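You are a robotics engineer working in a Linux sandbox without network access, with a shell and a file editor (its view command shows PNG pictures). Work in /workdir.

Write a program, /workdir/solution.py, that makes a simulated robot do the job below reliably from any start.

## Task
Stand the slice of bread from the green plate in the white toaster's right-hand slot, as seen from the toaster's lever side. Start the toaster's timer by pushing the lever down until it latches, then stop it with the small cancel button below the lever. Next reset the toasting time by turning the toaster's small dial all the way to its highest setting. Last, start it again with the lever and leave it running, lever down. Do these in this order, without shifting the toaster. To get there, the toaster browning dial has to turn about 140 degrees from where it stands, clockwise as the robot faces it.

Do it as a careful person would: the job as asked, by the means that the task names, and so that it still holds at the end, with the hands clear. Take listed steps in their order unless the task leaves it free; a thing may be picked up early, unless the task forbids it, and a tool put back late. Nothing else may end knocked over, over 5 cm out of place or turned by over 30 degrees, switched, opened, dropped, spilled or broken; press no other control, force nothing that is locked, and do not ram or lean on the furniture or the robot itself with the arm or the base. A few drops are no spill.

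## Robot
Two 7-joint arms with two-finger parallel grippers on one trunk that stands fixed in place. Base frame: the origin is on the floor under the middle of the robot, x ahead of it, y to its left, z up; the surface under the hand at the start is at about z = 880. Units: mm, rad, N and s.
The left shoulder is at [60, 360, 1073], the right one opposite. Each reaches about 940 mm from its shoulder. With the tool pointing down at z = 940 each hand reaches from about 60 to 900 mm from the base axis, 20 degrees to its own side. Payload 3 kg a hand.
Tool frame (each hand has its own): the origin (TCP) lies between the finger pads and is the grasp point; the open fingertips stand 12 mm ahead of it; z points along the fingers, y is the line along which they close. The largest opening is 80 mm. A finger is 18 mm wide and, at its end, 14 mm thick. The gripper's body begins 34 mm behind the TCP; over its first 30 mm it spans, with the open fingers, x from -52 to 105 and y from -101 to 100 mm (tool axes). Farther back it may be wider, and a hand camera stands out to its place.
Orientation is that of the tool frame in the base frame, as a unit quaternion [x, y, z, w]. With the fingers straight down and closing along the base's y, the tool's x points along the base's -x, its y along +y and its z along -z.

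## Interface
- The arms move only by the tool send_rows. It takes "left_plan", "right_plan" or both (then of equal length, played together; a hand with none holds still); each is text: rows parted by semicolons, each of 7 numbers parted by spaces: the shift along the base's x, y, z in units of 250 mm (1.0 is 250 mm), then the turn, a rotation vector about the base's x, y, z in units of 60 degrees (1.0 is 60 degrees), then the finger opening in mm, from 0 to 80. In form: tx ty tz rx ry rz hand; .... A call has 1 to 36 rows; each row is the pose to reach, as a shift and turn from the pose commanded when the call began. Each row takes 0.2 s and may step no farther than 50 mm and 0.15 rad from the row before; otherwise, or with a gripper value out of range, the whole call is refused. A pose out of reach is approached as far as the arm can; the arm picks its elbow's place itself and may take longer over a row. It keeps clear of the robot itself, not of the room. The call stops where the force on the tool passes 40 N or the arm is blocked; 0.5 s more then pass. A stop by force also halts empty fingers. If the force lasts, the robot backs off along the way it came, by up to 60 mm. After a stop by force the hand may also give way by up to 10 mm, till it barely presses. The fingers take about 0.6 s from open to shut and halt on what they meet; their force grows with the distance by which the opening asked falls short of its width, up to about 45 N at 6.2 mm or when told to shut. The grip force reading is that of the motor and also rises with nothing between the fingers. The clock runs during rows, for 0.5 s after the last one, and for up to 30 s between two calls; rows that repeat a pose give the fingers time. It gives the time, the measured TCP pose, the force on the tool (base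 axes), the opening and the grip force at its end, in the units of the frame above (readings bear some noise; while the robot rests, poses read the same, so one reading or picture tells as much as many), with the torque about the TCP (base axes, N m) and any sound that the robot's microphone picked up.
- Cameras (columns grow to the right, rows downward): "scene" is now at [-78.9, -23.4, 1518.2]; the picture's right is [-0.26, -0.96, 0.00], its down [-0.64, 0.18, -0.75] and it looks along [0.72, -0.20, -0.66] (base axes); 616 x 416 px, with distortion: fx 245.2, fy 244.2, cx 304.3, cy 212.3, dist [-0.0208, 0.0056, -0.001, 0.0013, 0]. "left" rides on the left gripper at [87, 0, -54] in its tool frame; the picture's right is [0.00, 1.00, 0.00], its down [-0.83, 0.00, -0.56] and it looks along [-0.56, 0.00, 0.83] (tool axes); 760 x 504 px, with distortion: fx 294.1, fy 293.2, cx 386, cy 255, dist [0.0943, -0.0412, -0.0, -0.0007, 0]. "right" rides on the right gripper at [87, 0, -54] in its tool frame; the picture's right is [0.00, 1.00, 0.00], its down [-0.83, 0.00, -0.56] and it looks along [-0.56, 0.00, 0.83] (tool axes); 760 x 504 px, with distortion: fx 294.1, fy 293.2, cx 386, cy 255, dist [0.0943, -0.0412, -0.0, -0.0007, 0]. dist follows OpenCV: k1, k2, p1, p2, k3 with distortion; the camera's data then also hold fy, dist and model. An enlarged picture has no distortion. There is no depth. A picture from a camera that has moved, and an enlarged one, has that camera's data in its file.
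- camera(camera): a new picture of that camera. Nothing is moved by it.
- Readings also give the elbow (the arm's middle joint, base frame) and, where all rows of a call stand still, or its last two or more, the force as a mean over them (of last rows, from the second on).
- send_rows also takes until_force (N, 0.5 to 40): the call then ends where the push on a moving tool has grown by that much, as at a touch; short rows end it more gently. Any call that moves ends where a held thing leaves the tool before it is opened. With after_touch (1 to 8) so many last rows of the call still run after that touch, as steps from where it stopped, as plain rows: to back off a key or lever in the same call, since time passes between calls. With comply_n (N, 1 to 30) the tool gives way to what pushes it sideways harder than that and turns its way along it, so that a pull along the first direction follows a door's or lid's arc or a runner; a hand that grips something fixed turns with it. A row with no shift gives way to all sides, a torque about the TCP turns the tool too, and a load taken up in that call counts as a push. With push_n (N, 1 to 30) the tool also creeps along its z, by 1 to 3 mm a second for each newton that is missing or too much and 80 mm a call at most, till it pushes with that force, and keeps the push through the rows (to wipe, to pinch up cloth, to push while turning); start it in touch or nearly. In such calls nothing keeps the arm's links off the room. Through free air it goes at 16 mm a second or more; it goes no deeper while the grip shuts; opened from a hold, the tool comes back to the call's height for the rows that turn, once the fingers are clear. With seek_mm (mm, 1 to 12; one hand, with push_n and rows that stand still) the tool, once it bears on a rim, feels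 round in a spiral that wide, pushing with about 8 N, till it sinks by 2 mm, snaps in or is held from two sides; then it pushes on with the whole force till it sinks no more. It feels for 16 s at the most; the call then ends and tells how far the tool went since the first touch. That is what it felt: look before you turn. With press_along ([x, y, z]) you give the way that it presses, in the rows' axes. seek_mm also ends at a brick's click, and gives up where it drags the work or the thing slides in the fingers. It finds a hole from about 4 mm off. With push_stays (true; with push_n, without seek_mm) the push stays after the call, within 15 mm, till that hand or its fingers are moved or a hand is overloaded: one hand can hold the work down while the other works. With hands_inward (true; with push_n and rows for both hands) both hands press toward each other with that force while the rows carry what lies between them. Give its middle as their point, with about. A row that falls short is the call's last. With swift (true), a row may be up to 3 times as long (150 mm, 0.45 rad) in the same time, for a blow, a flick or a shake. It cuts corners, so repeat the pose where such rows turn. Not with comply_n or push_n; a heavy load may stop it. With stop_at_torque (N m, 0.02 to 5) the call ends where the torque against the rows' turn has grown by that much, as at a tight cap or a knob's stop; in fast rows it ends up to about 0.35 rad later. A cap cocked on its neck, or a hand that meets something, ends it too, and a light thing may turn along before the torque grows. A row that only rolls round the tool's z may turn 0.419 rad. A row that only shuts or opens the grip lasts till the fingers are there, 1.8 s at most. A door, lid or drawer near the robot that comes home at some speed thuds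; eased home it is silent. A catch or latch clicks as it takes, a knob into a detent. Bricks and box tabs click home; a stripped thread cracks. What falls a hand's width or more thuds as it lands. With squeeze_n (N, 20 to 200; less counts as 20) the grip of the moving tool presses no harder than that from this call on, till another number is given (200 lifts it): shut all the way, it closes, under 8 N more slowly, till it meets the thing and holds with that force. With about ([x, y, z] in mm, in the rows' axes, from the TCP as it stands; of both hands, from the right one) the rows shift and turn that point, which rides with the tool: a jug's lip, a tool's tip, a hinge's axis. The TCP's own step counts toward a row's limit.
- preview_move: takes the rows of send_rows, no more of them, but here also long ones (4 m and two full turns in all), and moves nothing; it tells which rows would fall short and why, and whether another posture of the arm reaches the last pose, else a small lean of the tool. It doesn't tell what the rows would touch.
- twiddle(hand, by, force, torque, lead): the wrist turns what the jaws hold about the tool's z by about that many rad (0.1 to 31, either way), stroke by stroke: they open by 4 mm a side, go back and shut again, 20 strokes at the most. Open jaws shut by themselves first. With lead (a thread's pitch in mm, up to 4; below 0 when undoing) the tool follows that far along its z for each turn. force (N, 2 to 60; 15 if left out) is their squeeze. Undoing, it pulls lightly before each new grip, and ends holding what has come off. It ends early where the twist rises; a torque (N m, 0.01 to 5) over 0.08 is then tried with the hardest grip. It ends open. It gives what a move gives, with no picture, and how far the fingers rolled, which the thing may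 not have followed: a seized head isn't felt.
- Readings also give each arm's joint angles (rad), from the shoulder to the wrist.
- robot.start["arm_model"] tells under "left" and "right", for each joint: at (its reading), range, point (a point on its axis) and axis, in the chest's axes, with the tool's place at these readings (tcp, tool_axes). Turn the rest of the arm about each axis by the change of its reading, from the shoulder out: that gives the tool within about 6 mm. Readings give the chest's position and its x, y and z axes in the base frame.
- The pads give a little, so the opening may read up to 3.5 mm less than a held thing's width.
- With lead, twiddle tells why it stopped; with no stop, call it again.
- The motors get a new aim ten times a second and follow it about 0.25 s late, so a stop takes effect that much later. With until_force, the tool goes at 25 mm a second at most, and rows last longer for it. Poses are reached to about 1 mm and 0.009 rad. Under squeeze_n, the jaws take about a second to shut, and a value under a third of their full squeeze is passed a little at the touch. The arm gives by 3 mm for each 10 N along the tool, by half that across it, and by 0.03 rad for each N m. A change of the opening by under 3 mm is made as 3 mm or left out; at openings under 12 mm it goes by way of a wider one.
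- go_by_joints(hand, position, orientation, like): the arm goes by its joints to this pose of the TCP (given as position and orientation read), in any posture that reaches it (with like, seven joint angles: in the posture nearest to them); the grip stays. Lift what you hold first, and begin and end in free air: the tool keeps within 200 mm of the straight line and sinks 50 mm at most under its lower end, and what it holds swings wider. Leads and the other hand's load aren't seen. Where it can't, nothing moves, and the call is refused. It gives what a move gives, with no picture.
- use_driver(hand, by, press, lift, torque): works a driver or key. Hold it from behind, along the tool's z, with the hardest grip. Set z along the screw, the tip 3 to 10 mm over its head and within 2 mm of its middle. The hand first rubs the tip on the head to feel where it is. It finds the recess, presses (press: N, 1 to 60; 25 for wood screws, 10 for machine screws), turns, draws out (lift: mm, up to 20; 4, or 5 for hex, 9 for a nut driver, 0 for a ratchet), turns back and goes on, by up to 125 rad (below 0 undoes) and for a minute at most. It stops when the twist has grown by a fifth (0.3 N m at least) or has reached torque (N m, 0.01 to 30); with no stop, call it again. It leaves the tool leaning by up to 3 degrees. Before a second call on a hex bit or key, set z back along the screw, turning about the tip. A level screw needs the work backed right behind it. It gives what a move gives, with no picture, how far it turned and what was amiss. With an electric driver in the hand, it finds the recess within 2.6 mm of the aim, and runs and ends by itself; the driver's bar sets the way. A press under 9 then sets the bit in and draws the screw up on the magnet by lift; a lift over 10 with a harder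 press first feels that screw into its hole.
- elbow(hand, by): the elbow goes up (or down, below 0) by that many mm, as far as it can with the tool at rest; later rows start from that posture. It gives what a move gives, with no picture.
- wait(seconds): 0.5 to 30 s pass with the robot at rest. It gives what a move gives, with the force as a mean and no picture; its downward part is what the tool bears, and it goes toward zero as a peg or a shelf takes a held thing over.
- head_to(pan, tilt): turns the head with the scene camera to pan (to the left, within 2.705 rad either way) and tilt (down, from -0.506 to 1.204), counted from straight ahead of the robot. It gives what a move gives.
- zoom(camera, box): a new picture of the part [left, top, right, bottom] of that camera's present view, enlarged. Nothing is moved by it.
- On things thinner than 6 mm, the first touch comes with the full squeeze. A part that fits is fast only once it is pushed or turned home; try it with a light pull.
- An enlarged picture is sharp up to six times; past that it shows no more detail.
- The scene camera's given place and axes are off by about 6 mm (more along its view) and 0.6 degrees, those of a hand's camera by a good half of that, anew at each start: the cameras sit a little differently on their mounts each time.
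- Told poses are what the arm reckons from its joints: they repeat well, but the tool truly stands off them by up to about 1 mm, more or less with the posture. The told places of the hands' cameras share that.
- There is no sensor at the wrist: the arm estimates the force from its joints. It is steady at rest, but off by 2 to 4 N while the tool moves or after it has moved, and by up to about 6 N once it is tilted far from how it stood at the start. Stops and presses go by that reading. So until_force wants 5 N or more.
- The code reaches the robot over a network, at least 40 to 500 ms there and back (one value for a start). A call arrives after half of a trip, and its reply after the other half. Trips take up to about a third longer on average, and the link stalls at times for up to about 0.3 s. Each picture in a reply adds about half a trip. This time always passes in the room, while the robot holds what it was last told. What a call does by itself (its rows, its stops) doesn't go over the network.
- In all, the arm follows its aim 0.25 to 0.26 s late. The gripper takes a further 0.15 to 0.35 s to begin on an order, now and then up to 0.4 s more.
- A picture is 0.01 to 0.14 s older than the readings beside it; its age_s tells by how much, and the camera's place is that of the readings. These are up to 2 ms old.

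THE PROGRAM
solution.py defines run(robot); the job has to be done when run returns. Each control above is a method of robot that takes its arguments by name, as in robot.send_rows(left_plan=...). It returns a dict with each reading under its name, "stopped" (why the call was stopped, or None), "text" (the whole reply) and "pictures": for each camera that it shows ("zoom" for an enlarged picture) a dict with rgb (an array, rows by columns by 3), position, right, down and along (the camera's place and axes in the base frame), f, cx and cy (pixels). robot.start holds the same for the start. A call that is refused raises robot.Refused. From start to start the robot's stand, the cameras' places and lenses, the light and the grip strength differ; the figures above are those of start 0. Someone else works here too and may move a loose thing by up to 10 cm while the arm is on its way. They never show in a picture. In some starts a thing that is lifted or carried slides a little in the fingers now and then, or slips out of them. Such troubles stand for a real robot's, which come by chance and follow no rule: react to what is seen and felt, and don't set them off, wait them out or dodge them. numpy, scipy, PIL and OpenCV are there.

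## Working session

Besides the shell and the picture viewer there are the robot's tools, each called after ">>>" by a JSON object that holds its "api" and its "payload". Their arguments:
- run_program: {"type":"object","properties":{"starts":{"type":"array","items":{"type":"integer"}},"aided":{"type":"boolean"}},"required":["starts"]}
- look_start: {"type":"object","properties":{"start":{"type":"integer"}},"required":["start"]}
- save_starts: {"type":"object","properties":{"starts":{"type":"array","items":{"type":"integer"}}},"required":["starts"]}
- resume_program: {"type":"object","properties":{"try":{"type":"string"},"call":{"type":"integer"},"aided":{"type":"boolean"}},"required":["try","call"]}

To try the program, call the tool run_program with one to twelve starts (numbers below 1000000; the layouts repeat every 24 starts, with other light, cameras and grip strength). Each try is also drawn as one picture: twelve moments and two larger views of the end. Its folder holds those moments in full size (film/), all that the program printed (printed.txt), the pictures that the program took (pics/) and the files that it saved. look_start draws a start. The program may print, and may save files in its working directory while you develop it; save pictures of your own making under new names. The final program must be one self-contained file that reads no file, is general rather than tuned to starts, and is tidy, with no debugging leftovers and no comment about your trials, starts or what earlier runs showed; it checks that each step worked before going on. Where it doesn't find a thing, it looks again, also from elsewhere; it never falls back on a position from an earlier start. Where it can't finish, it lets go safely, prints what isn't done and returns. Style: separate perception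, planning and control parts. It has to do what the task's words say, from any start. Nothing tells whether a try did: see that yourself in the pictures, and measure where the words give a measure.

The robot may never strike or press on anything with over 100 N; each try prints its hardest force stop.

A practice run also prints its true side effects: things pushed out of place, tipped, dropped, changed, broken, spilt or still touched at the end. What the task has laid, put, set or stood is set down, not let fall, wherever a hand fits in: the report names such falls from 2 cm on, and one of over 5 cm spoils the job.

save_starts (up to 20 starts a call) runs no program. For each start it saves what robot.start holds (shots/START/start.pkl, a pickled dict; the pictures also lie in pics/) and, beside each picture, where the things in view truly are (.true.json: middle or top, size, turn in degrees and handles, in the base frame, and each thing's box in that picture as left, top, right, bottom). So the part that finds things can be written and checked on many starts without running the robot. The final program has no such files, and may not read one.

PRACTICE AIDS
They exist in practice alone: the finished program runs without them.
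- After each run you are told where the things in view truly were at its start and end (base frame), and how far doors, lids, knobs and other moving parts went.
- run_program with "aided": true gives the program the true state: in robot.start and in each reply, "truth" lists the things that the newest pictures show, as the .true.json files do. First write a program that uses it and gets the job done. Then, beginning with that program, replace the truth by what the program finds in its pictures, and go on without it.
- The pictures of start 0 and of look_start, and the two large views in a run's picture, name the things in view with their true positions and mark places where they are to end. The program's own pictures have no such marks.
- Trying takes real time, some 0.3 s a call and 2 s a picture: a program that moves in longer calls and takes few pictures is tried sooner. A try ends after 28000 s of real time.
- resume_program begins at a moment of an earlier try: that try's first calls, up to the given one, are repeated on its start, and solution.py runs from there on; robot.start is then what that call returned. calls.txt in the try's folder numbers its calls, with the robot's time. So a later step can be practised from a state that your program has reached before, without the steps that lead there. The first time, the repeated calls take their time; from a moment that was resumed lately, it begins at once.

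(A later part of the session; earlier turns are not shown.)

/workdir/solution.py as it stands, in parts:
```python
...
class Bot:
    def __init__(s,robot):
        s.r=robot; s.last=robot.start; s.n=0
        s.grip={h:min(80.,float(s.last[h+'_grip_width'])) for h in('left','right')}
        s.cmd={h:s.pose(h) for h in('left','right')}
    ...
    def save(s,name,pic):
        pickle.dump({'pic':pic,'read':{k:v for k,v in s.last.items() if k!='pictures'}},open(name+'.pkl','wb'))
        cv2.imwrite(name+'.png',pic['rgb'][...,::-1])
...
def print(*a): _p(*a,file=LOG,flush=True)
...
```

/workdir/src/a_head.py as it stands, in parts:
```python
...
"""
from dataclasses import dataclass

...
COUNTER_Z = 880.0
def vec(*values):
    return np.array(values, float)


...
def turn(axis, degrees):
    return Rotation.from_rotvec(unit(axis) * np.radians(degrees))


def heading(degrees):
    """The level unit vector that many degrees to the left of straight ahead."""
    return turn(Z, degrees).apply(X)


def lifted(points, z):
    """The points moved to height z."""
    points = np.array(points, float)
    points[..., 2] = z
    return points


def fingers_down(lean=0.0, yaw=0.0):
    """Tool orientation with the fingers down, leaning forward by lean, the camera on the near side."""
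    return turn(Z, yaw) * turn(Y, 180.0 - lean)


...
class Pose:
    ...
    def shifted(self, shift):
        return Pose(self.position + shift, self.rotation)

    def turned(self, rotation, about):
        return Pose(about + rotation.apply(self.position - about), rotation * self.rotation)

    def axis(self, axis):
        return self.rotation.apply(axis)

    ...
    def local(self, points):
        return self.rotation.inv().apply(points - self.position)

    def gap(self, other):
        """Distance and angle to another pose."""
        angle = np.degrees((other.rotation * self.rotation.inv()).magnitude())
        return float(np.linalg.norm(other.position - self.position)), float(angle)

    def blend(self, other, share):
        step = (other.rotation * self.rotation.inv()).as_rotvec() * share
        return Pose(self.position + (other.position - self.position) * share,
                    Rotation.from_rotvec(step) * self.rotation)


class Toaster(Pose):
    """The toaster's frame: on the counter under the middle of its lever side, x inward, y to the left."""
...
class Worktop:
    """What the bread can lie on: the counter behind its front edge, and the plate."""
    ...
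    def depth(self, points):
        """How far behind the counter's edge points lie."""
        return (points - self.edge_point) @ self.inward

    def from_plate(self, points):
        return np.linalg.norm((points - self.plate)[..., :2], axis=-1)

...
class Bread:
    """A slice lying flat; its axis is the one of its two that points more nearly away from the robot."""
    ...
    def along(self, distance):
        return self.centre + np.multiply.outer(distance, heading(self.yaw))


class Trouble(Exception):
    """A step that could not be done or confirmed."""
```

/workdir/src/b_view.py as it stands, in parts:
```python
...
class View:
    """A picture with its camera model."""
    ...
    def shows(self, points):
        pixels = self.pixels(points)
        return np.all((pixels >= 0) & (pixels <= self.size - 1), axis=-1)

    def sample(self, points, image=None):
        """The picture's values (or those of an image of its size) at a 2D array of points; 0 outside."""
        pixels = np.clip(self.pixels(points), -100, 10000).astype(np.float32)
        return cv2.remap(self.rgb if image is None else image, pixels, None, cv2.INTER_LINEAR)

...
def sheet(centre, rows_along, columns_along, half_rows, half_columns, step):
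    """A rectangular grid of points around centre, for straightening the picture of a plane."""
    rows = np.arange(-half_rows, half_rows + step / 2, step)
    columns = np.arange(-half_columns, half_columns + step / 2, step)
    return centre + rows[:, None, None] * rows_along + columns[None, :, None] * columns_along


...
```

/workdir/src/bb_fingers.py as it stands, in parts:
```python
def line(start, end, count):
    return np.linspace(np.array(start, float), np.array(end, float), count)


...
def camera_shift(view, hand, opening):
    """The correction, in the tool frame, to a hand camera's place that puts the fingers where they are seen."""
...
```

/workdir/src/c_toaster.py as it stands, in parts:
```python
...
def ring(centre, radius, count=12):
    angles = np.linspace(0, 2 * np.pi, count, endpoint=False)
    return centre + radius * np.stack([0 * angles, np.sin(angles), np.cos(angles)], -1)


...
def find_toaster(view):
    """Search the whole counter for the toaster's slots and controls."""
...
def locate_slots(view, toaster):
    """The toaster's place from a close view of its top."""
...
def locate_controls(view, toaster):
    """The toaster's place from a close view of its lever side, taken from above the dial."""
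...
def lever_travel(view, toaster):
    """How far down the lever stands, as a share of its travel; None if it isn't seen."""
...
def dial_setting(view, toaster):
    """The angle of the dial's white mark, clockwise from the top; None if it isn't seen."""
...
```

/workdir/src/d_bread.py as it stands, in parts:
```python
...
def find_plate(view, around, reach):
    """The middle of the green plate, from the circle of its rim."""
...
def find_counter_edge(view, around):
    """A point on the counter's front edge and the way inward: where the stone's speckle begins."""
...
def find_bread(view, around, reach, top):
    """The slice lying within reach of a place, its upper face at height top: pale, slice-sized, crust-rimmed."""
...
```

```bash
cd /workdir && cat >> src/d_bread.py <<'E'
def still_lies(view, bread, top):
    """Whether a slice is where it was seen: pale just inside its outline, darker just outside."""
    half = vec(bread.length, bread.width, 0) / 2
    frame = Pose(lifted(bread.centre, top), turn(Z, bread.yaw))
    contrasts = []
    for outward, across in ((X, Y), (-X, Y), (Y, X), (-Y, X)):
        edge = outward * half + line(-0.4 * across * half, 0.4 * across * half, 15)
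        band = np.array([frame.point(edge + offset * outward) for offset in (-17, -13, 8, 11)])
        if view.shows(band).all():
            red = view.sample(band)[..., 0]
            contrasts.append(red[:2].mean() / (red[2:].mean() + 1))
    return len(contrasts) >= 2 and min(contrasts) > 1.3


E
cat > src/e_plan.py <<'E'
# ======================================================================================================
# Planning
# ======================================================================================================

OPEN = 80.0
PUSH_OPENING = 24.0
PINCH_OPENING, PINCH_SHUT = 32.0, 5.0
BUTTON_OPENING = 30.0
DIAL_OPENING, DIAL_SHUT = 34.0, 19.0

TIP_AHEAD = 12.0
TIP_CORNER = 14.5
FINGER_THICKNESS = 14.0
CAMERA_PLACE = vec(87.0, 0.0, -54.0)

OVERHANG = 36.0
PINCH_DEPTH = 13.0
SLOT_LEAN = 34.0
FRONT_LEAN = 44.0
DIAL_STROKE = (-20.0, 10.0)

RIGHT_REST = Pose(vec(540, -380, 1230), fingers_down())
LEFT_REST = Pose(vec(400, 170, 1170), fingers_down())
LEVEL_POSTURE = [1.1, 0.5, 0.1, 2.35, -2.2, 1.6, 1.3]


def route(start, waypoints, step, eased):
    """Poses through the waypoints, at most step apart; eased ones start and end slowly."""
    corners = [start, *waypoints]
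    gaps = [a.gap(b) for a, b in zip(corners, corners[1:])]
    marks = np.cumsum([0.0] + [max(distance / step, angle / 7.5, 1e-3) for distance, angle in gaps])
    count = int(np.ceil(marks[-1] * (1.5 if eased else 1.0)))
    shares = np.arange(1, count + 1) / count
    if eased:
        shares = shares ** 2 * (3 - 2 * shares)
    places = np.interp(shares * marks[-1], marks, np.arange(len(corners)))
    legs = np.minimum(places.astype(int), len(gaps) - 1)
    return [corners[leg].blend(corners[leg + 1], place - leg) for leg, place in zip(legs, places)]


def camera_above(point, height):
    """The hand pose that puts its camera straight above a point."""
    rotation = fingers_down(-12.0)
    return Pose(point + height * Z - rotation.apply(CAMERA_PLACE), rotation)


# ---- getting the slice off the plate -----------------------------------------------------------------

def underside(bread, worktop):
    """The height of the slice's underside at its middle, and its slope along its axis."""
    near, far = np.linspace(-bread.length / 2, -1, 28)[:, None], np.linspace(1, bread.length / 2, 28)
    near_height, far_height = worktop.height(bread.along(near)), worktop.height(bread.along(far))
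    slopes = (far_height - near_height) / (far - near)
    heights = near_height - slopes * near
    resting = np.argmax(heights)
    return heights.flat[resting], float(np.clip(slopes.flat[resting], -0.3, 0.3))


def upper_face(bread, worktop):
    return max(underside(bread, worktop)[0], COUNTER_Z) + Bread.THICKNESS


def overhang(bread, worktop):
    """How far the slice's near end juts past the plate's rim, or past the counter's edge where the rim is far
    from that; below 0 while it is short of there."""
    distances = np.arange(bread.length / 2, -600, -1.0)
    points = bread.along(distances)
    on_plate = worktop.from_plate(points) <= Worktop.PLATE_RADIUS
    ledge = np.argmax(worktop.depth(points) < 0)
    if on_plate.any():
        rim = np.flatnonzero(on_plate)[-1]
        if worktop.depth(points[rim]) < 22:
            ledge = rim
    return bread.length / 2 + distances[ledge]


def push_poses(bread, worktop, distance):
    """Fingertip poses that slide the slice toward the robot from behind, just clear of what it lies on."""
    yaw = np.clip(bread.yaw, -15, 20)
    rear = bread.along(bread.length / 2)
    footprint = sheet(0 * X, heading(yaw), heading(yaw + 90), 9, PUSH_OPENING / 2 + FINGER_THICKNESS, 2.0)
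    poses = []
    for travel in np.linspace(22, 6 - distance, int(distance / 4) + 5):
        point = rear + travel * heading(yaw)
        floor = max(worktop.height(point + footprint).max(), COUNTER_Z)
        poses.append(Pose(lifted(point, floor + 3 + TIP_AHEAD), fingers_down(yaw=yaw)))
    return poses


def pinch_pose(bread, worktop):
    """The level grip on the jutting end, slanted so that the slice later hangs square under the leaning hand."""
    height, slope = underside(bread, worktop)
    distance = PINCH_DEPTH - bread.length / 2
    point = lifted(bread.along(distance), height + slope * distance + Bread.THICKNESS / 2 - 3)
    plane = turn(Z, bread.yaw) * turn(Y, -0.8 * np.degrees(np.arctan(slope)))
    slant = np.clip(bread.yaw - SLOT_LEAN, -45, 0) - bread.yaw
    return Pose(point, plane * turn(Z, slant) * Rotation.from_matrix(np.column_stack([Y, Z, X])))


def standby_pose(point, worktop):
    """Where the level hand waits, out in front of the counter's edge, across from a point."""
    place = point - worktop.inward * (worktop.depth(point) + 95)
    rotation = turn(Z, -20) * Rotation.from_matrix(np.column_stack([Y, Z, X]))
    return Pose(lifted(place, COUNTER_Z + 45), rotation)


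def lift_poses(grip, bread):
    """Raise the gripped end round the far one until the slice hangs."""
    far_end = lifted(bread.along(bread.length / 2), grip.position[2] - 12)
    return [grip.turned(turn(heading(bread.yaw + 90), angle), far_end).shifted(0.25 * angle * Z)
            for angle in range(5, 83, 7)]


# ---- working the toaster -----------------------------------------------------------------------------

def toaster_pose(toaster, place, lean):
    """A hand pose, leaning toward the toaster, at a place given in the toaster's frame."""
    return Pose(toaster.point(np.array(place, float)), fingers_down(lean, toaster.yaw))


def slot_pose(toaster, height, inward=125.0):
    return toaster_pose(toaster, (inward, -Toaster.SLOT_OFFSET, height), SLOT_LEAN)


def top_view_pose(toaster):
    return toaster_pose(toaster, (20, 0, Toaster.HEIGHT + 155), 15.0)


def side_view_pose(toaster):
    """For the right hand: its camera sees the right slot and what is above it from the side."""
    return Pose(toaster.point(vec(-70, -280, Toaster.HEIGHT + 100)), fingers_down(30.0, toaster.yaw + 60))


def front_view_pose(toaster):
    return toaster_pose(toaster, (-90, 0, 112), FRONT_LEAN)


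def face_pose(toaster, gap):
    """Shut fingertips that far from the bare face between dial and button."""
    return toaster_pose(toaster, (-TIP_CORNER - gap, 2, Toaster.DIAL[2] + 6), FRONT_LEAN)


def lever_pose(toaster, drop, gap=6.0):
    """Shut fingertips on the lever when it is down by drop, a gap from the face."""
    height = Toaster.LEVER_UP[2] + Toaster.LEVER_HALF_HEIGHT + TIP_CORNER - drop
    return toaster_pose(toaster, (-TIP_CORNER - gap, 0, height), FRONT_LEAN)


def button_pose(toaster, gap):
    """The right fingertip that far from the button; the hand stays beside the way of the rising lever."""
    offset = vec(-TIP_CORNER - gap, (BUTTON_OPENING + FINGER_THICKNESS) / 2, 2)
    return toaster_pose(toaster, Toaster.BUTTON + offset, FRONT_LEAN)


def dial_pose(toaster, roll, back=0.0):
    """The fingertips to both sides of the dial, rolled clockwise round its axis and drawn back."""
    upright = toaster_pose(toaster, Toaster.DIAL + (-5 - back, 0, 2.5), FRONT_LEAN)
    return upright.turned(turn(toaster.axis(X), roll), toaster.point(Toaster.DIAL))


def dial_strokes(angle):
    """Equal strokes, as rolls from and to, that add up to angle."""
    first, last = DIAL_STROKE
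    count = int(np.ceil(angle / (last - first)))
    share = angle / count / (last - first)
    return [(first * share, last * share)] * count


E
cat > src/f_control.py <<'E'
# ======================================================================================================
# Control
# ======================================================================================================

class Link:
    """The robot and its newest readings."""

    def __init__(self, robot):
        self.robot = robot
        self.readings = dict(robot.start)

    def call(self, control, **arguments):
        reply = getattr(self.robot, control)(**arguments)
        self.readings.update(reply)
        return reply

    def picture(self, camera):
        return self.call("camera", camera=camera)["pictures"][camera]


class Arm:
    """One arm with its gripper and camera."""

    def __init__(self, link, side):
        self.link, self.side = link, side
        self.aim = self.pose
        self.aim_is_guess = False
        self.opening = min(OPEN, self.reading("grip_width"))
        self.camera_shift = np.zeros(3)
        self.sounds = ""

    def reading(self, name):
        return self.link.readings[f"{self.side}_{name}"]

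    @property
    def pose(self):
        return Pose(np.array(self.reading("position"), float), Rotation.from_quat(self.reading("orientation")))

    def view(self, picture=None):
        picture = picture or self.link.picture(self.side)
        return View(picture, self.pose.rotation.apply(self.camera_shift))

    def close_view(self, points):
        """An enlarged view of the part of the picture around the points."""
        reply = self.link.call("zoom", camera=self.side, box=self.view().box(points))
        return self.view(reply["pictures"]["zoom"])

    def send(self, poses, **stops):
        """Play one call's rows; gives why they ended early, or None."""
        rows = [[*(pose.position - self.aim.position) / 250,
                 *(pose.rotation * self.aim.rotation.inv()).as_rotvec() / np.radians(60), self.opening]
                for pose in poses]
        plan = ";".join(" ".join(f"{value:.5f}" for value in row) for row in rows)
        reply = self.link.call("send_rows", **{f"{self.side}_plan": plan}, **stops)
        why = reply["stopped"] or ("out of reach" if "out of reach" in reply["text"] else None)
        self.sounds += "".join(reply["text"].partition("heard:")[2].splitlines()[:1])
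        self.aim = self.pose if why or self.aim_is_guess else poses[-1]
        self.aim_is_guess = bool(why)
        return why

    def move(self, *waypoints, opening=None, step=40.0, touch=None, check_load=None):
        """Go through the waypoints; with touch (N), gives False where a push of that size ends the way.

        A report that the held thing is gone also comes for a soft thing still held, so the way is taken up
        again unless check_load raises."""
        if opening is not None:
            self.opening = opening
        poses = route(self.aim, waypoints, step, eased=touch is None)
        stops = {} if touch is None else {"until_force": touch}
        for _ in range(len(poses) + 3):
            why = self.send(poses[:36], **stops)
            if why is None:
                poses = poses[36:]
                if not poses:
                    return True
            elif "left the tool" in why:
                if check_load:
                    check_load()
                nearest = int(np.argmin([sum(self.aim.gap(pose)) for pose in poses[:36]]))
                poses = route(self.aim, poses[min(nearest + 1, len(poses) - 1):], step, eased=touch is None)
            elif touch is not None and why != "out of reach":
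                return False
            else:
                raise Trouble(f"the {self.side} arm stopped: {why}")
        raise Trouble(f"the {self.side} arm doesn't get to its goal")

    def swing(self, pose, posture):
        """Go to a pose by the joints, into the posture nearest to the given one."""
        reply = self.link.call("go_by_joints", hand=self.side, position=pose.position.tolist(),
                               orientation=pose.rotation.as_quat().tolist(), like=posture)
        self.aim = self.pose if reply["stopped"] else pose
        if self.pose.gap(pose)[0] > 5:
            raise Trouble(f"the {self.side} arm doesn't get into its posture")

    def grip(self, opening):
        self.opening = opening
        for _ in range(3):
            if self.send([self.aim] * 3) is None:
                return


E
cat > src/g_job.py <<'E'
# ======================================================================================================
# The job
# ======================================================================================================

class Job:
    def __init__(self, robot):
        self.link = Link(robot)
        self.left, self.right = Arm(self.link, "left"), Arm(self.link, "right")
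        self.toaster = self.worktop = self.bread = None

    def survey(self):
        pictures = self.link.readings["pictures"]
        for arm in (self.left, self.right):
            arm.camera_shift = camera_shift(View(pictures[arm.side]), arm.pose, arm.reading("grip_width"))
        view = View(pictures["scene"])
        self.toaster = find_toaster(view)
        plate = find_plate(view, vec(600, 0, 0), 500)
        self.right.move(RIGHT_REST)
        self.left.move(top_view_pose(self.toaster))
        self.toaster = locate_slots(self.left.view(), self.toaster)
        self.left.move(LEFT_REST)
        self.right.move(camera_above(plate - 110 * X, 280))
        view = self.right.view()
        plate = find_plate(view, plate, 220)
        self.worktop = Worktop(*find_counter_edge(view, plate - 110 * X), plate)
        self.bread = find_bread(view, plate, 220, Worktop.WELL_Z + Bread.THICKNESS)

    def look_at_bread(self, expected):
        self.right.move(camera_above(lifted(expected.along(-expected.length / 2), Worktop.RIM_Z), 250), opening=OPEN)
        view = self.right.view()
        self.worktop.plate = find_plate(view, self.worktop.plate, 220)
        self.bread = find_bread(view, expected.centre, 220, upper_face(expected, self.worktop))

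    def load_bread(self):
        standby = standby_pose(self.bread.centre, self.worktop)
        self.right.move(RIGHT_REST)
        self.left.swing(standby.shifted(vec(30, 30, 125)), LEVEL_POSTURE)
        self.left.move(standby, opening=PINCH_OPENING)
        self.look_at_bread(self.bread)
        for _ in range(4):
            missing = OVERHANG - overhang(self.bread, self.worktop)
            if missing < 4:
                break
            poses = push_poses(self.bread, self.worktop, min(missing, 110))
            self.right.move(poses[0].shifted(70 * Z), opening=PUSH_OPENING)
            still_lies(self.right.view(), self.bread, upper_face(self.bread, self.worktop))
            self.right.move(poses[0].shifted(20 * Z))
            self.right.move(*poses, step=4.5, touch=8)
            self.right.move(self.right.aim.shifted(vec(5, 0, 2)), self.right.aim.shifted(vec(8, 0, 70)))
            self.look_at_bread(replace(self.bread, centre=self.bread.along(-min(missing, 110))))
        grip = pinch_pose(self.bread, self.worktop)
        self.left.move(grip.shifted(-45 * grip.axis(Z)))
        still_lies(self.right.view(), self.bread, upper_face(self.bread, self.worktop))
        self.left.move(grip, step=5, touch=6)
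        self.right.move(RIGHT_REST)
        self.left.grip(PINCH_SHUT)
        self.left.view()
        poses = lift_poses(grip, self.bread)
        self.left.move(*poses, step=25)
        above_plate = Pose(lifted(poses[-1].position, COUNTER_Z + 240), slot_pose(self.toaster, 0).rotation)
        self.left.move(above_plate, step=25)
        self.left.view()
        height = Toaster.HEIGHT + 122
        self.left.move(slot_pose(self.toaster, height, -70), slot_pose(self.toaster, height), step=25)
        self.left.view()
        self.left.view()
        self.right.move(side_view_pose(self.toaster))
        self.left.view()
        self.right.view()
        self.left.move(slot_pose(self.toaster, Toaster.SLOT_FLOOR + self.bread.length - PINCH_DEPTH - 3), step=10)
        self.left.view()
        self.right.view()
        self.left.grip(PINCH_OPENING)
        self.left.move(slot_pose(self.toaster, Toaster.HEIGHT + 100, 75))
        self.left.move(top_view_pose(self.toaster), opening=OPEN)
        self.left.view()
        self.right.view()

    def find_controls(self):
        front = front_view_pose(self.toaster)
        self.left.move(front.shifted(150 * Z), front, opening=OPEN)
        self.toaster = locate_controls(self.left.view(), self.toaster)
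        self.left.move(face_pose(self.toaster, 50), face_pose(self.toaster, 15), opening=0)
        for _ in range(2):
            self.left.move(face_pose(self.toaster, -12), step=1, touch=5)
            error = self.toaster.local(self.left.pose.position)[0] + TIP_CORNER
            self.toaster = Toaster(self.toaster.point(error * X), self.toaster.rotation)
            self.left.move(face_pose(self.toaster, 5))
        self.left.move(face_pose(self.toaster, 50), front_view_pose(self.toaster))

    def look_at_lever(self):
        self.left.move(front_view_pose(self.toaster), opening=OPEN)
        return lever_travel(self.left.view(), self.toaster)

    def push_lever(self):
        self.left.move(lever_pose(self.toaster, -25, 50), lever_pose(self.toaster, -25), opening=0)
        self.left.move(lever_pose(self.toaster, Toaster.LEVER_TRAVEL), step=5, touch=20)
        self.left.move(lever_pose(self.toaster, 55, 12), lever_pose(self.toaster, 50, 50))
        self.look_at_lever()

    def cancel(self):
        self.left.move(button_pose(self.toaster, 45), button_pose(self.toaster, 5), opening=BUTTON_OPENING)
        self.left.move(button_pose(self.toaster, -2.5), step=1, touch=6)
        self.left.move(button_pose(self.toaster, 45))
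        self.look_at_lever()

    def read_dial(self):
        self.left.move(dial_pose(self.toaster, 0, 35), opening=DIAL_OPENING)
        around = self.toaster.point(ring(Toaster.DIAL, 30))
        return dial_setting(self.left.close_view(around), self.toaster)

    def turn_dial(self):
        strokes = dial_strokes(Toaster.DIAL_HIGHEST + 8 - self.read_dial())
        self.left.move(dial_pose(self.toaster, strokes[0][0], 18))
        for first, last in strokes:
            self.left.move(dial_pose(self.toaster, first), step=4)
            self.left.grip(DIAL_SHUT)
            self.left.move(*[dial_pose(self.toaster, roll) for roll in np.linspace(first, last, 11)[1:]], step=.3)
            self.left.grip(DIAL_OPENING)
        self.read_dial()
        self.look_at_lever()


def run(robot):
    job = Job(robot)
    job.survey()
    job.load_bread()
    job.find_controls()
    job.push_lever()
    job.cancel()
    job.right.view()
    job.turn_dial()
    job.push_lever()
    job.left.move(front_view_pose(job.toaster).shifted(vec(-30, 0, 170)))
    job.right.view()
E
sed -i 's/from dataclasses import dataclass/from dataclasses import dataclass, replace/' src/a_head.py
cat > dev/hook.py <<'E'


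# ---- dev hook ----
import pickle as _pk, traceback as _tb, sys as _sys
np.set_printoptions(precision=1, suppress=True, linewidth=220)
_LOG=open('log.txt','w')
def _log(*a): print(*a,file=_LOG,flush=True)
def _fmt(r):
    if isinstance(r,Toaster): return f'toaster {r.position[:2]} {r.yaw:.1f}'
    if isinstance(r,Bread): return f'bread {r.centre} yaw {r.yaw:.1f} {r.length:.0f}x{r.width:.0f}'
    if isinstance(r,Pose): return f'pose {r.position}'
    return str(r)
def _wrap(n):
    f=globals()[n]
    def g(*a,**k):
        r=f(*a,**k); _log('   >',n,_fmt(r)); return r
    globals()[n]=g
for _n in 'camera_shift find_toaster locate_slots locate_controls lever_travel dial_setting find_plate find_counter_edge find_bread still_lies overhang pinch_pose slice_offset slice_in_side_view slice_in_slot'.split():
    if _n in globals(): _wrap(_n)
class _Proxy:
    def __init__(s,r): s.r=r; s.start=r.start; s.Refused=r.Refused; s.n=0
    def __getattr__(s,name):
        def f(**k):
            r=getattr(s.r,name)(**k); s.n+=1
            fr=_sys._getframe(); who=[]
            while fr:
                if type(fr.f_locals.get('self')).__name__=='Job': who.append(fr.f_code.co_name)
                fr=fr.f_back
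            who=who[0] if who else ''
            h='left' if 'left_plan' in k or 'left' in (k.get('camera'),k.get('hand')) else 'right'
            if name in('camera','zoom'):
                pic=list(r['pictures'].values())[0]
                _pk.dump({'pic':pic,'read':{a:b for a,b in r.items() if a!='pictures'}},open(f'p{s.n:03d}_{who}_{k["camera"]}.pkl','wb'))
                T={t['name']:t for t in r.get('truth') or []}
                _log(s.n,who,name,k['camera'],'t',r['time'],[(a[-6:],T[a]['centre'],T[a].get('now','')) for a in ('slice of bread','toaster','toaster lever','toaster browning dial') if a in T])
            else:
                ex=[l[:110] for l in r['text'].split('\n') if 'heard' in l or 'reach' in l]
                _log(s.n,who,name[:4],h,k.get(h+'_plan','').count(';')+1,'t',r['time'],r[h+'_position'],'F',r[h+'_wrist_force'],'w',r[h+'_grip_width'],r[h+'_grasp_force'],(r['stopped'] or '')[:90],*ex)
            return r
        return f
_run=run
def run(robot):
    try: _run(_Proxy(robot))
    except Exception:
        _log(_tb.format_exc()); print(_tb.format_exc()[-300:])
E
cat > mk.sh <<'E'
#!/bin/bash
cd /workdir; cat src/*.py > solution.py; [ "$1" = final ] || cat dev/hook.py >> solution.py; python -c "import ast;ast.parse(open('solution.py').read())"; wc -l solution.py
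E
chmod +x mk.sh; ./mk.sh
```

```text
939 solution.py
```

>>> {"api": "run_program", "payload": {"starts": [11,12], "aided": true}}

```text
start 11: the program ran to its end; ended at 6 s after 3 calls; force stops 0; side effects: none; picture: runs/011_start11/film.png
truly, at the start (base frame, mm): slice of bread middle [516.0, -60.0, 898.0]; toaster lever middle [771.0, 110.0, 1006.0], slid to -0.0 (shut 0.0, open 76.0); toaster cancel button middle [665.0, 140.0, 918.0], slid to -0.0 (shut 0.0, open 2.0); toaster browning dial middle [662.0, 80.0, 918.0], turned to 100.0 degrees (shut 0.0, open 250.0); little oven temperature dial middle [633.0, 319.0, 1072.0], turned to -0.0 degrees (shut 0.0, open 270.0); little oven timer dial middle [633.0, 319.0, 974.0], turned to 0.0 degrees (shut 0.0, open 270.0); little oven door middle [647.0, 539.0, 1023.0], turned to -0.0 degrees (shut 0.0, open 88.0); toaster middle [802.0, 110.0, 975.0], turned -90.0 degrees; milk feeding bottle middle [630.0, -250.0, 939.0], turned -90.0 degrees; painted plate middle [515.0, -60.0, 892.0], turned 90.0 degrees
truly, at the end (base frame, mm): slice of bread middle [516.0, -60.0, 898.0]; right toaster slot top [802.0, 82.0, 1000.0], turned 0.0 degrees; toaster lever middle [771.0, 110.0, 1006.0], slid to -0.0 (shut 0.0, open 76.0); toaster cancel button middle [665.0, 140.0, 918.0], slid to -0.0 (shut 0.0, open 2.0); toaster browning dial middle [662.0, 80.0, 918.0], turned to 100.0 degrees (shut 0.0, open 250.0); little oven temperature dial middle [633.0, 319.0, 1072.0], turned to -0.0 degrees (shut 0.0, open 270.0); saffron drawer middle [941.0, 86.0, 1332.0], slid to -0.0 (shut 0.0, open 105.0); toaster middle [802.0, 110.0, 975.0], turned -90.0 degrees; clove drawer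 middle [941.0, -14.0, 1332.0], slid to -0.0 (shut 0.0, open 105.0); lamb cube middle [520.0, -382.0, 902.0], turned 90.0 degrees; little oven timer dial middle [633.0, 319.0, 974.0], turned to 0.0 degrees (shut 0.0, open 270.0); lamb cube middle [520.0, -338.0, 902.0], turned 110.0 degrees; lamb cube middle [480.0, -360.0, 902.0], turned 130.0 degrees; milk feeding bottle middle [630.0, -250.0, 939.0], turned -90.0 degrees; painted plate middle [505.0, -360.0, 892.0], turned 90.0 degrees; bay drawer middle [941.0, -114.0, 1332.0], slid to -0.0 (shut 0.0, open 105.0)
truly, parts that move: toaster lever slides from 0 (shut) to 76 (open) mm: -0 at the start, -0 to -0 on the way, -0 at the end; toaster cancel button slides from 0 (shut) to 2 (open) mm: -0 at the start, -0 to -0 on the way, -0 at the end; toaster browning dial turns from 0 (shut) to 250 (open) degrees: 100 at the start, 100 to 100 on the way, 100 at the end; little oven temperature dial turns from 0 (shut) to 270 (open) degrees: -0 at the start, -0 to -0 on the way, -0 at the end; little oven timer dial turns from 0 (shut) to 270 (open) degrees: 0 at the start, 0 to 0 on the way, 0 at the end; little oven door turns from 0 (shut) to 88 (open) degrees: -0 at the start, -0 to -0 on the way, -0 at the end; mincer crank turns from 0 (shut) to 360 (open) degrees: -0 at the start, -0 to -0 on the way, -0 at the end; saffron drawer slides from 0 (shut) to 105 (open) mm: -0 at the start, -0 to -0 on the way, -0 at the end
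l)(**arguments)
  File "solution.py", line 929, in f
    _log(s.n,who,name,k['camera'],'t',r['time'],[(a[-6:],T[a]['centre'],T[a].get('now','')) for a in ('slice of bread','toaster','toaster lever','toaster browning dial') if a in T])
                                      ~^^^^^^^^
KeyError: 'time'

start 12: the program ran to its end; ended at 6 s after 3 calls; force stops 0; side effects: none; picture: runs/011_start12/film.png
truly, at the start (base frame, mm): slice of bread middle [516.0, -109.0, 898.0]; toaster lever middle [771.0, 60.0, 1006.0], slid to -0.0 (shut 0.0, open 76.0); toaster cancel button middle [665.0, 90.0, 918.0], slid to -0.0 (shut 0.0, open 2.0); toaster browning dial middle [662.0, 30.0, 918.0], turned to 100.0 degrees (shut 0.0, open 250.0); little oven temperature dial middle [633.0, 269.0, 1072.0], turned to -0.0 degrees (shut 0.0, open 270.0); little oven timer dial middle [633.0, 269.0, 974.0], turned to 0.0 degrees (shut 0.0, open 270.0); little oven door middle [647.0, 489.0, 1023.0], turned to -0.0 degrees (shut 0.0, open 88.0); thyme drawer middle [941.0, -264.0, 1332.0], slid to -0.0 (shut 0.0, open 105.0); bay drawer middle [941.0, -164.0, 1332.0], slid to -0.0 (shut 0.0, open 105.0); milk feeding bottle middle [630.0, -300.0, 939.0], turned -90.0 degrees; clove drawer middle [941.0, -64.0, 1332.0], slid to -0.0 (shut 0.0, open 105.0); toaster middle [802.0, 60.0, 975.0], turned -90.0 degrees; yoghurt maker cover middle [840.0, -210.0, 994.0], turned -90.0 degrees; yoghurt milk glass middle [675.0, -219.0, 911.0], turned 90.0 degrees; lamb cube middle [520.0, -388.0, 902.0], turned 110.0 degrees
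truly, at the end (base frame, mm): slice of bread middle [516.0, -109.0, 898.0]; right toaster slot top [802.0, 32.0, 1000.0], turned 0.0 degrees; toaster lever middle [771.0, 60.0, 1006.0], slid to -0.0 (shut 0.0, open 76.0); toaster cancel button middle [665.0, 90.0, 918.0], slid to -0.0 (shut 0.0, open 2.0); toaster browning dial middle [662.0, 30.0, 918.0], turned to 100.0 degrees (shut 0.0, open 250.0); little oven temperature dial middle [633.0, 269.0, 1072.0], turned to -0.0 degrees (shut 0.0, open 270.0); toaster middle [802.0, 60.0, 975.0], turned -90.0 degrees; clove drawer middle [941.0, -64.0, 1332.0], slid to -0.0 (shut 0.0, open 105.0); milk feeding bottle middle [630.0, -300.0, 939.0], turned -90.0 degrees; lamb cube middle [520.0, -388.0, 902.0], turned 110.0 degrees; little oven timer dial middle [633.0, 269.0, 974.0], turned to 0.0 degrees (shut 0.0, open 270.0); lamb cube middle [520.0, -432.0, 902.0], turned 90.0 degrees; lamb cube middle [480.0, -410.0, 902.0], turned 130.0 degrees; painted plate middle [505.0, -410.0, 892.0], turned 90.0 degrees; bay drawer middle [941.0, -164.0, 1332.0], slid to -0.0 (shut 0.0, open 105.0); toaster plug middle [1024.0, 185.0, 1100.0], turned -90.0 degrees
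truly, parts that move: toaster lever slides from 0 (shut) to 76 (open) mm: -0 at the start, -0 to -0 on the way, -0 at the end; toaster cancel button slides from 0 (shut) to 2 (open) mm: -0 at the start, -0 to -0 on the way, -0 at the end; toaster browning dial turns from 0 (shut) to 250 (open) degrees: 100 at the start, 100 to 100 on the way, 100 at the end; little oven temperature dial turns from 0 (shut) to 270 (open) degrees: -0 at the start, -0 to -0 on the way, -0 at the end; little oven timer dial turns from 0 (shut) to 270 (open) degrees: 0 at the start, 0 to 0 on the way, 0 at the end; little oven door turns from 0 (shut) to 88 (open) degrees: -0 at the start, -0 to -0 on the way, -0 at the end; thyme drawer slides from 0 (shut) to 105 (open) mm: -0 at the start, -0 to -0 on the way, -0 at the end; bay drawer slides from 0 (shut) to 105 (open) mm: -0 at the start, -0 to -0 on the way, -0 at the end
l)(**arguments)
  File "solution.py", line 929, in f
    _log(s.n,who,name,k['camera'],'t',r['time'],[(a[-6:],T[a]['centre'],T[a].get('now','')) for a in ('slice of bread','toaster','toaster lever','toaster browning dial') if a in T])
                                      ~^^^^^^^^
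KeyError: 'time'
```

```bash
cd /workdir && python - <<'E'
s=open('dev/hook.py').read()
s=s.replace("s.n=0\n","s.n=0; s.last=dict(r.start)\n").replace("r=getattr(s.r,name)(**k); s.n+=1\n","r=getattr(s.r,name)(**k); s.n+=1; s.last.update(r)\n")
s=s.replace("for a,b in r.items() if a!='pictures'","for a,b in s.last.items() if a!='pictures'").replace("'t',r['time'],[(a[-6:]","[(a[-6:]")
open('dev/hook.py','w').write(s)
E
./mk.sh
```

```text
939 solution.py
```

>>> {"api": "run_program", "payload": {"starts": [11], "aided": true}}

```text
start 11: the program ran to its end; ended at 163 s after 100 calls; force stops 0; side effects: none; picture: runs/012_start11/film.png
truly, at the start (base frame, mm): slice of bread middle [516.0, -60.0, 898.0]; toaster lever middle [771.0, 110.0, 1006.0], slid to -0.0 (shut 0.0, open 76.0); toaster cancel button middle [665.0, 140.0, 918.0], slid to -0.0 (shut 0.0, open 2.0); toaster browning dial middle [662.0, 80.0, 918.0], turned to 100.0 degrees (shut 0.0, open 250.0); little oven temperature dial middle [633.0, 319.0, 1072.0], turned to -0.0 degrees (shut 0.0, open 270.0); little oven timer dial middle [633.0, 319.0, 974.0], turned to 0.0 degrees (shut 0.0, open 270.0); little oven door middle [647.0, 539.0, 1023.0], turned to -0.0 degrees (shut 0.0, open 88.0); toaster middle [802.0, 110.0, 975.0], turned -90.0 degrees; milk feeding bottle middle [630.0, -250.0, 939.0], turned -90.0 degrees; painted plate middle [515.0, -60.0, 892.0], turned 90.0 degrees
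truly, at the end (base frame, mm): slice of bread middle [452.0, -76.0, 904.0]; toaster lever middle [771.0, 110.0, 931.0], slid to 75.4 (shut 0.0, open 76.0); toaster cancel button middle [665.0, 139.0, 918.0], slid to -0.0 (shut 0.0, open 2.0); toaster browning dial middle [662.0, 79.0, 918.0], turned to 250.0 degrees (shut 0.0, open 250.0); little oven temperature dial middle [633.0, 319.0, 1072.0], turned to -0.0 degrees (shut 0.0, open 270.0); milk feeding bottle middle [630.0, -250.0, 939.0], turned -90.0 degrees; yoghurt milk glass middle [675.0, -169.0, 911.0], turned 90.0 degrees; little oven timer dial middle [633.0, 319.0, 974.0], turned to 0.0 degrees (shut 0.0, open 270.0); yoghurt maker cover middle [840.0, -160.0, 994.0], turned -90.0 degrees; yoghurt maker button middle [741.0, -160.0, 896.0], slid to -0.0 (shut 0.0, open 3.0); painted plate middle [515.0, -60.0, 892.0], turned 90.0 degrees; toaster middle [802.0, 110.0, 975.0], turned -90.0 degrees; lamb cube middle [520.0, -338.0, 902.0], turned 110.0 degrees; lamb cube middle [480.0, -360.0, 902.0], turned 130.0 degrees; lamb cube middle [520.0, -382.0, 902.0], turned 90.0 degrees; painted plate middle [505.0, -360.0, 892.0], turned 90.0 degrees
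truly, parts that move: toaster lever slides from 0 (shut) to 76 (open) mm: -0 at the start, -0 to 75.5 on the way, 75.4 at the end; toaster cancel button slides from 0 (shut) to 2 (open) mm: -0 at the start, -0 to 2 on the way, -0 at the end; toaster browning dial turns from 0 (shut) to 250 (open) degrees: 100 at the start, 100 to 250 on the way, 250 at the end; little oven temperature dial turns from 0 (shut) to 270 (open) degrees: -0 at the start, -0 to -0 on the way, -0 at the end; little oven timer dial turns from 0 (shut) to 270 (open) degrees: 0 at the start, 0 to 0 on the way, 0 at the end; little oven door turns from 0 (shut) to 88 (open) degrees: -0 at the start, -0 to -0 on the way, -0 at the end; mincer crank turns from 0 (shut) to 360 (open) degrees: -0 at the start, -0 to -0 on the way, -0 at the end; saffron drawer slides from 0 (shut) to 105 (open) mm: -0 at the start, -0 to -0 on the way, -0 at the end
```

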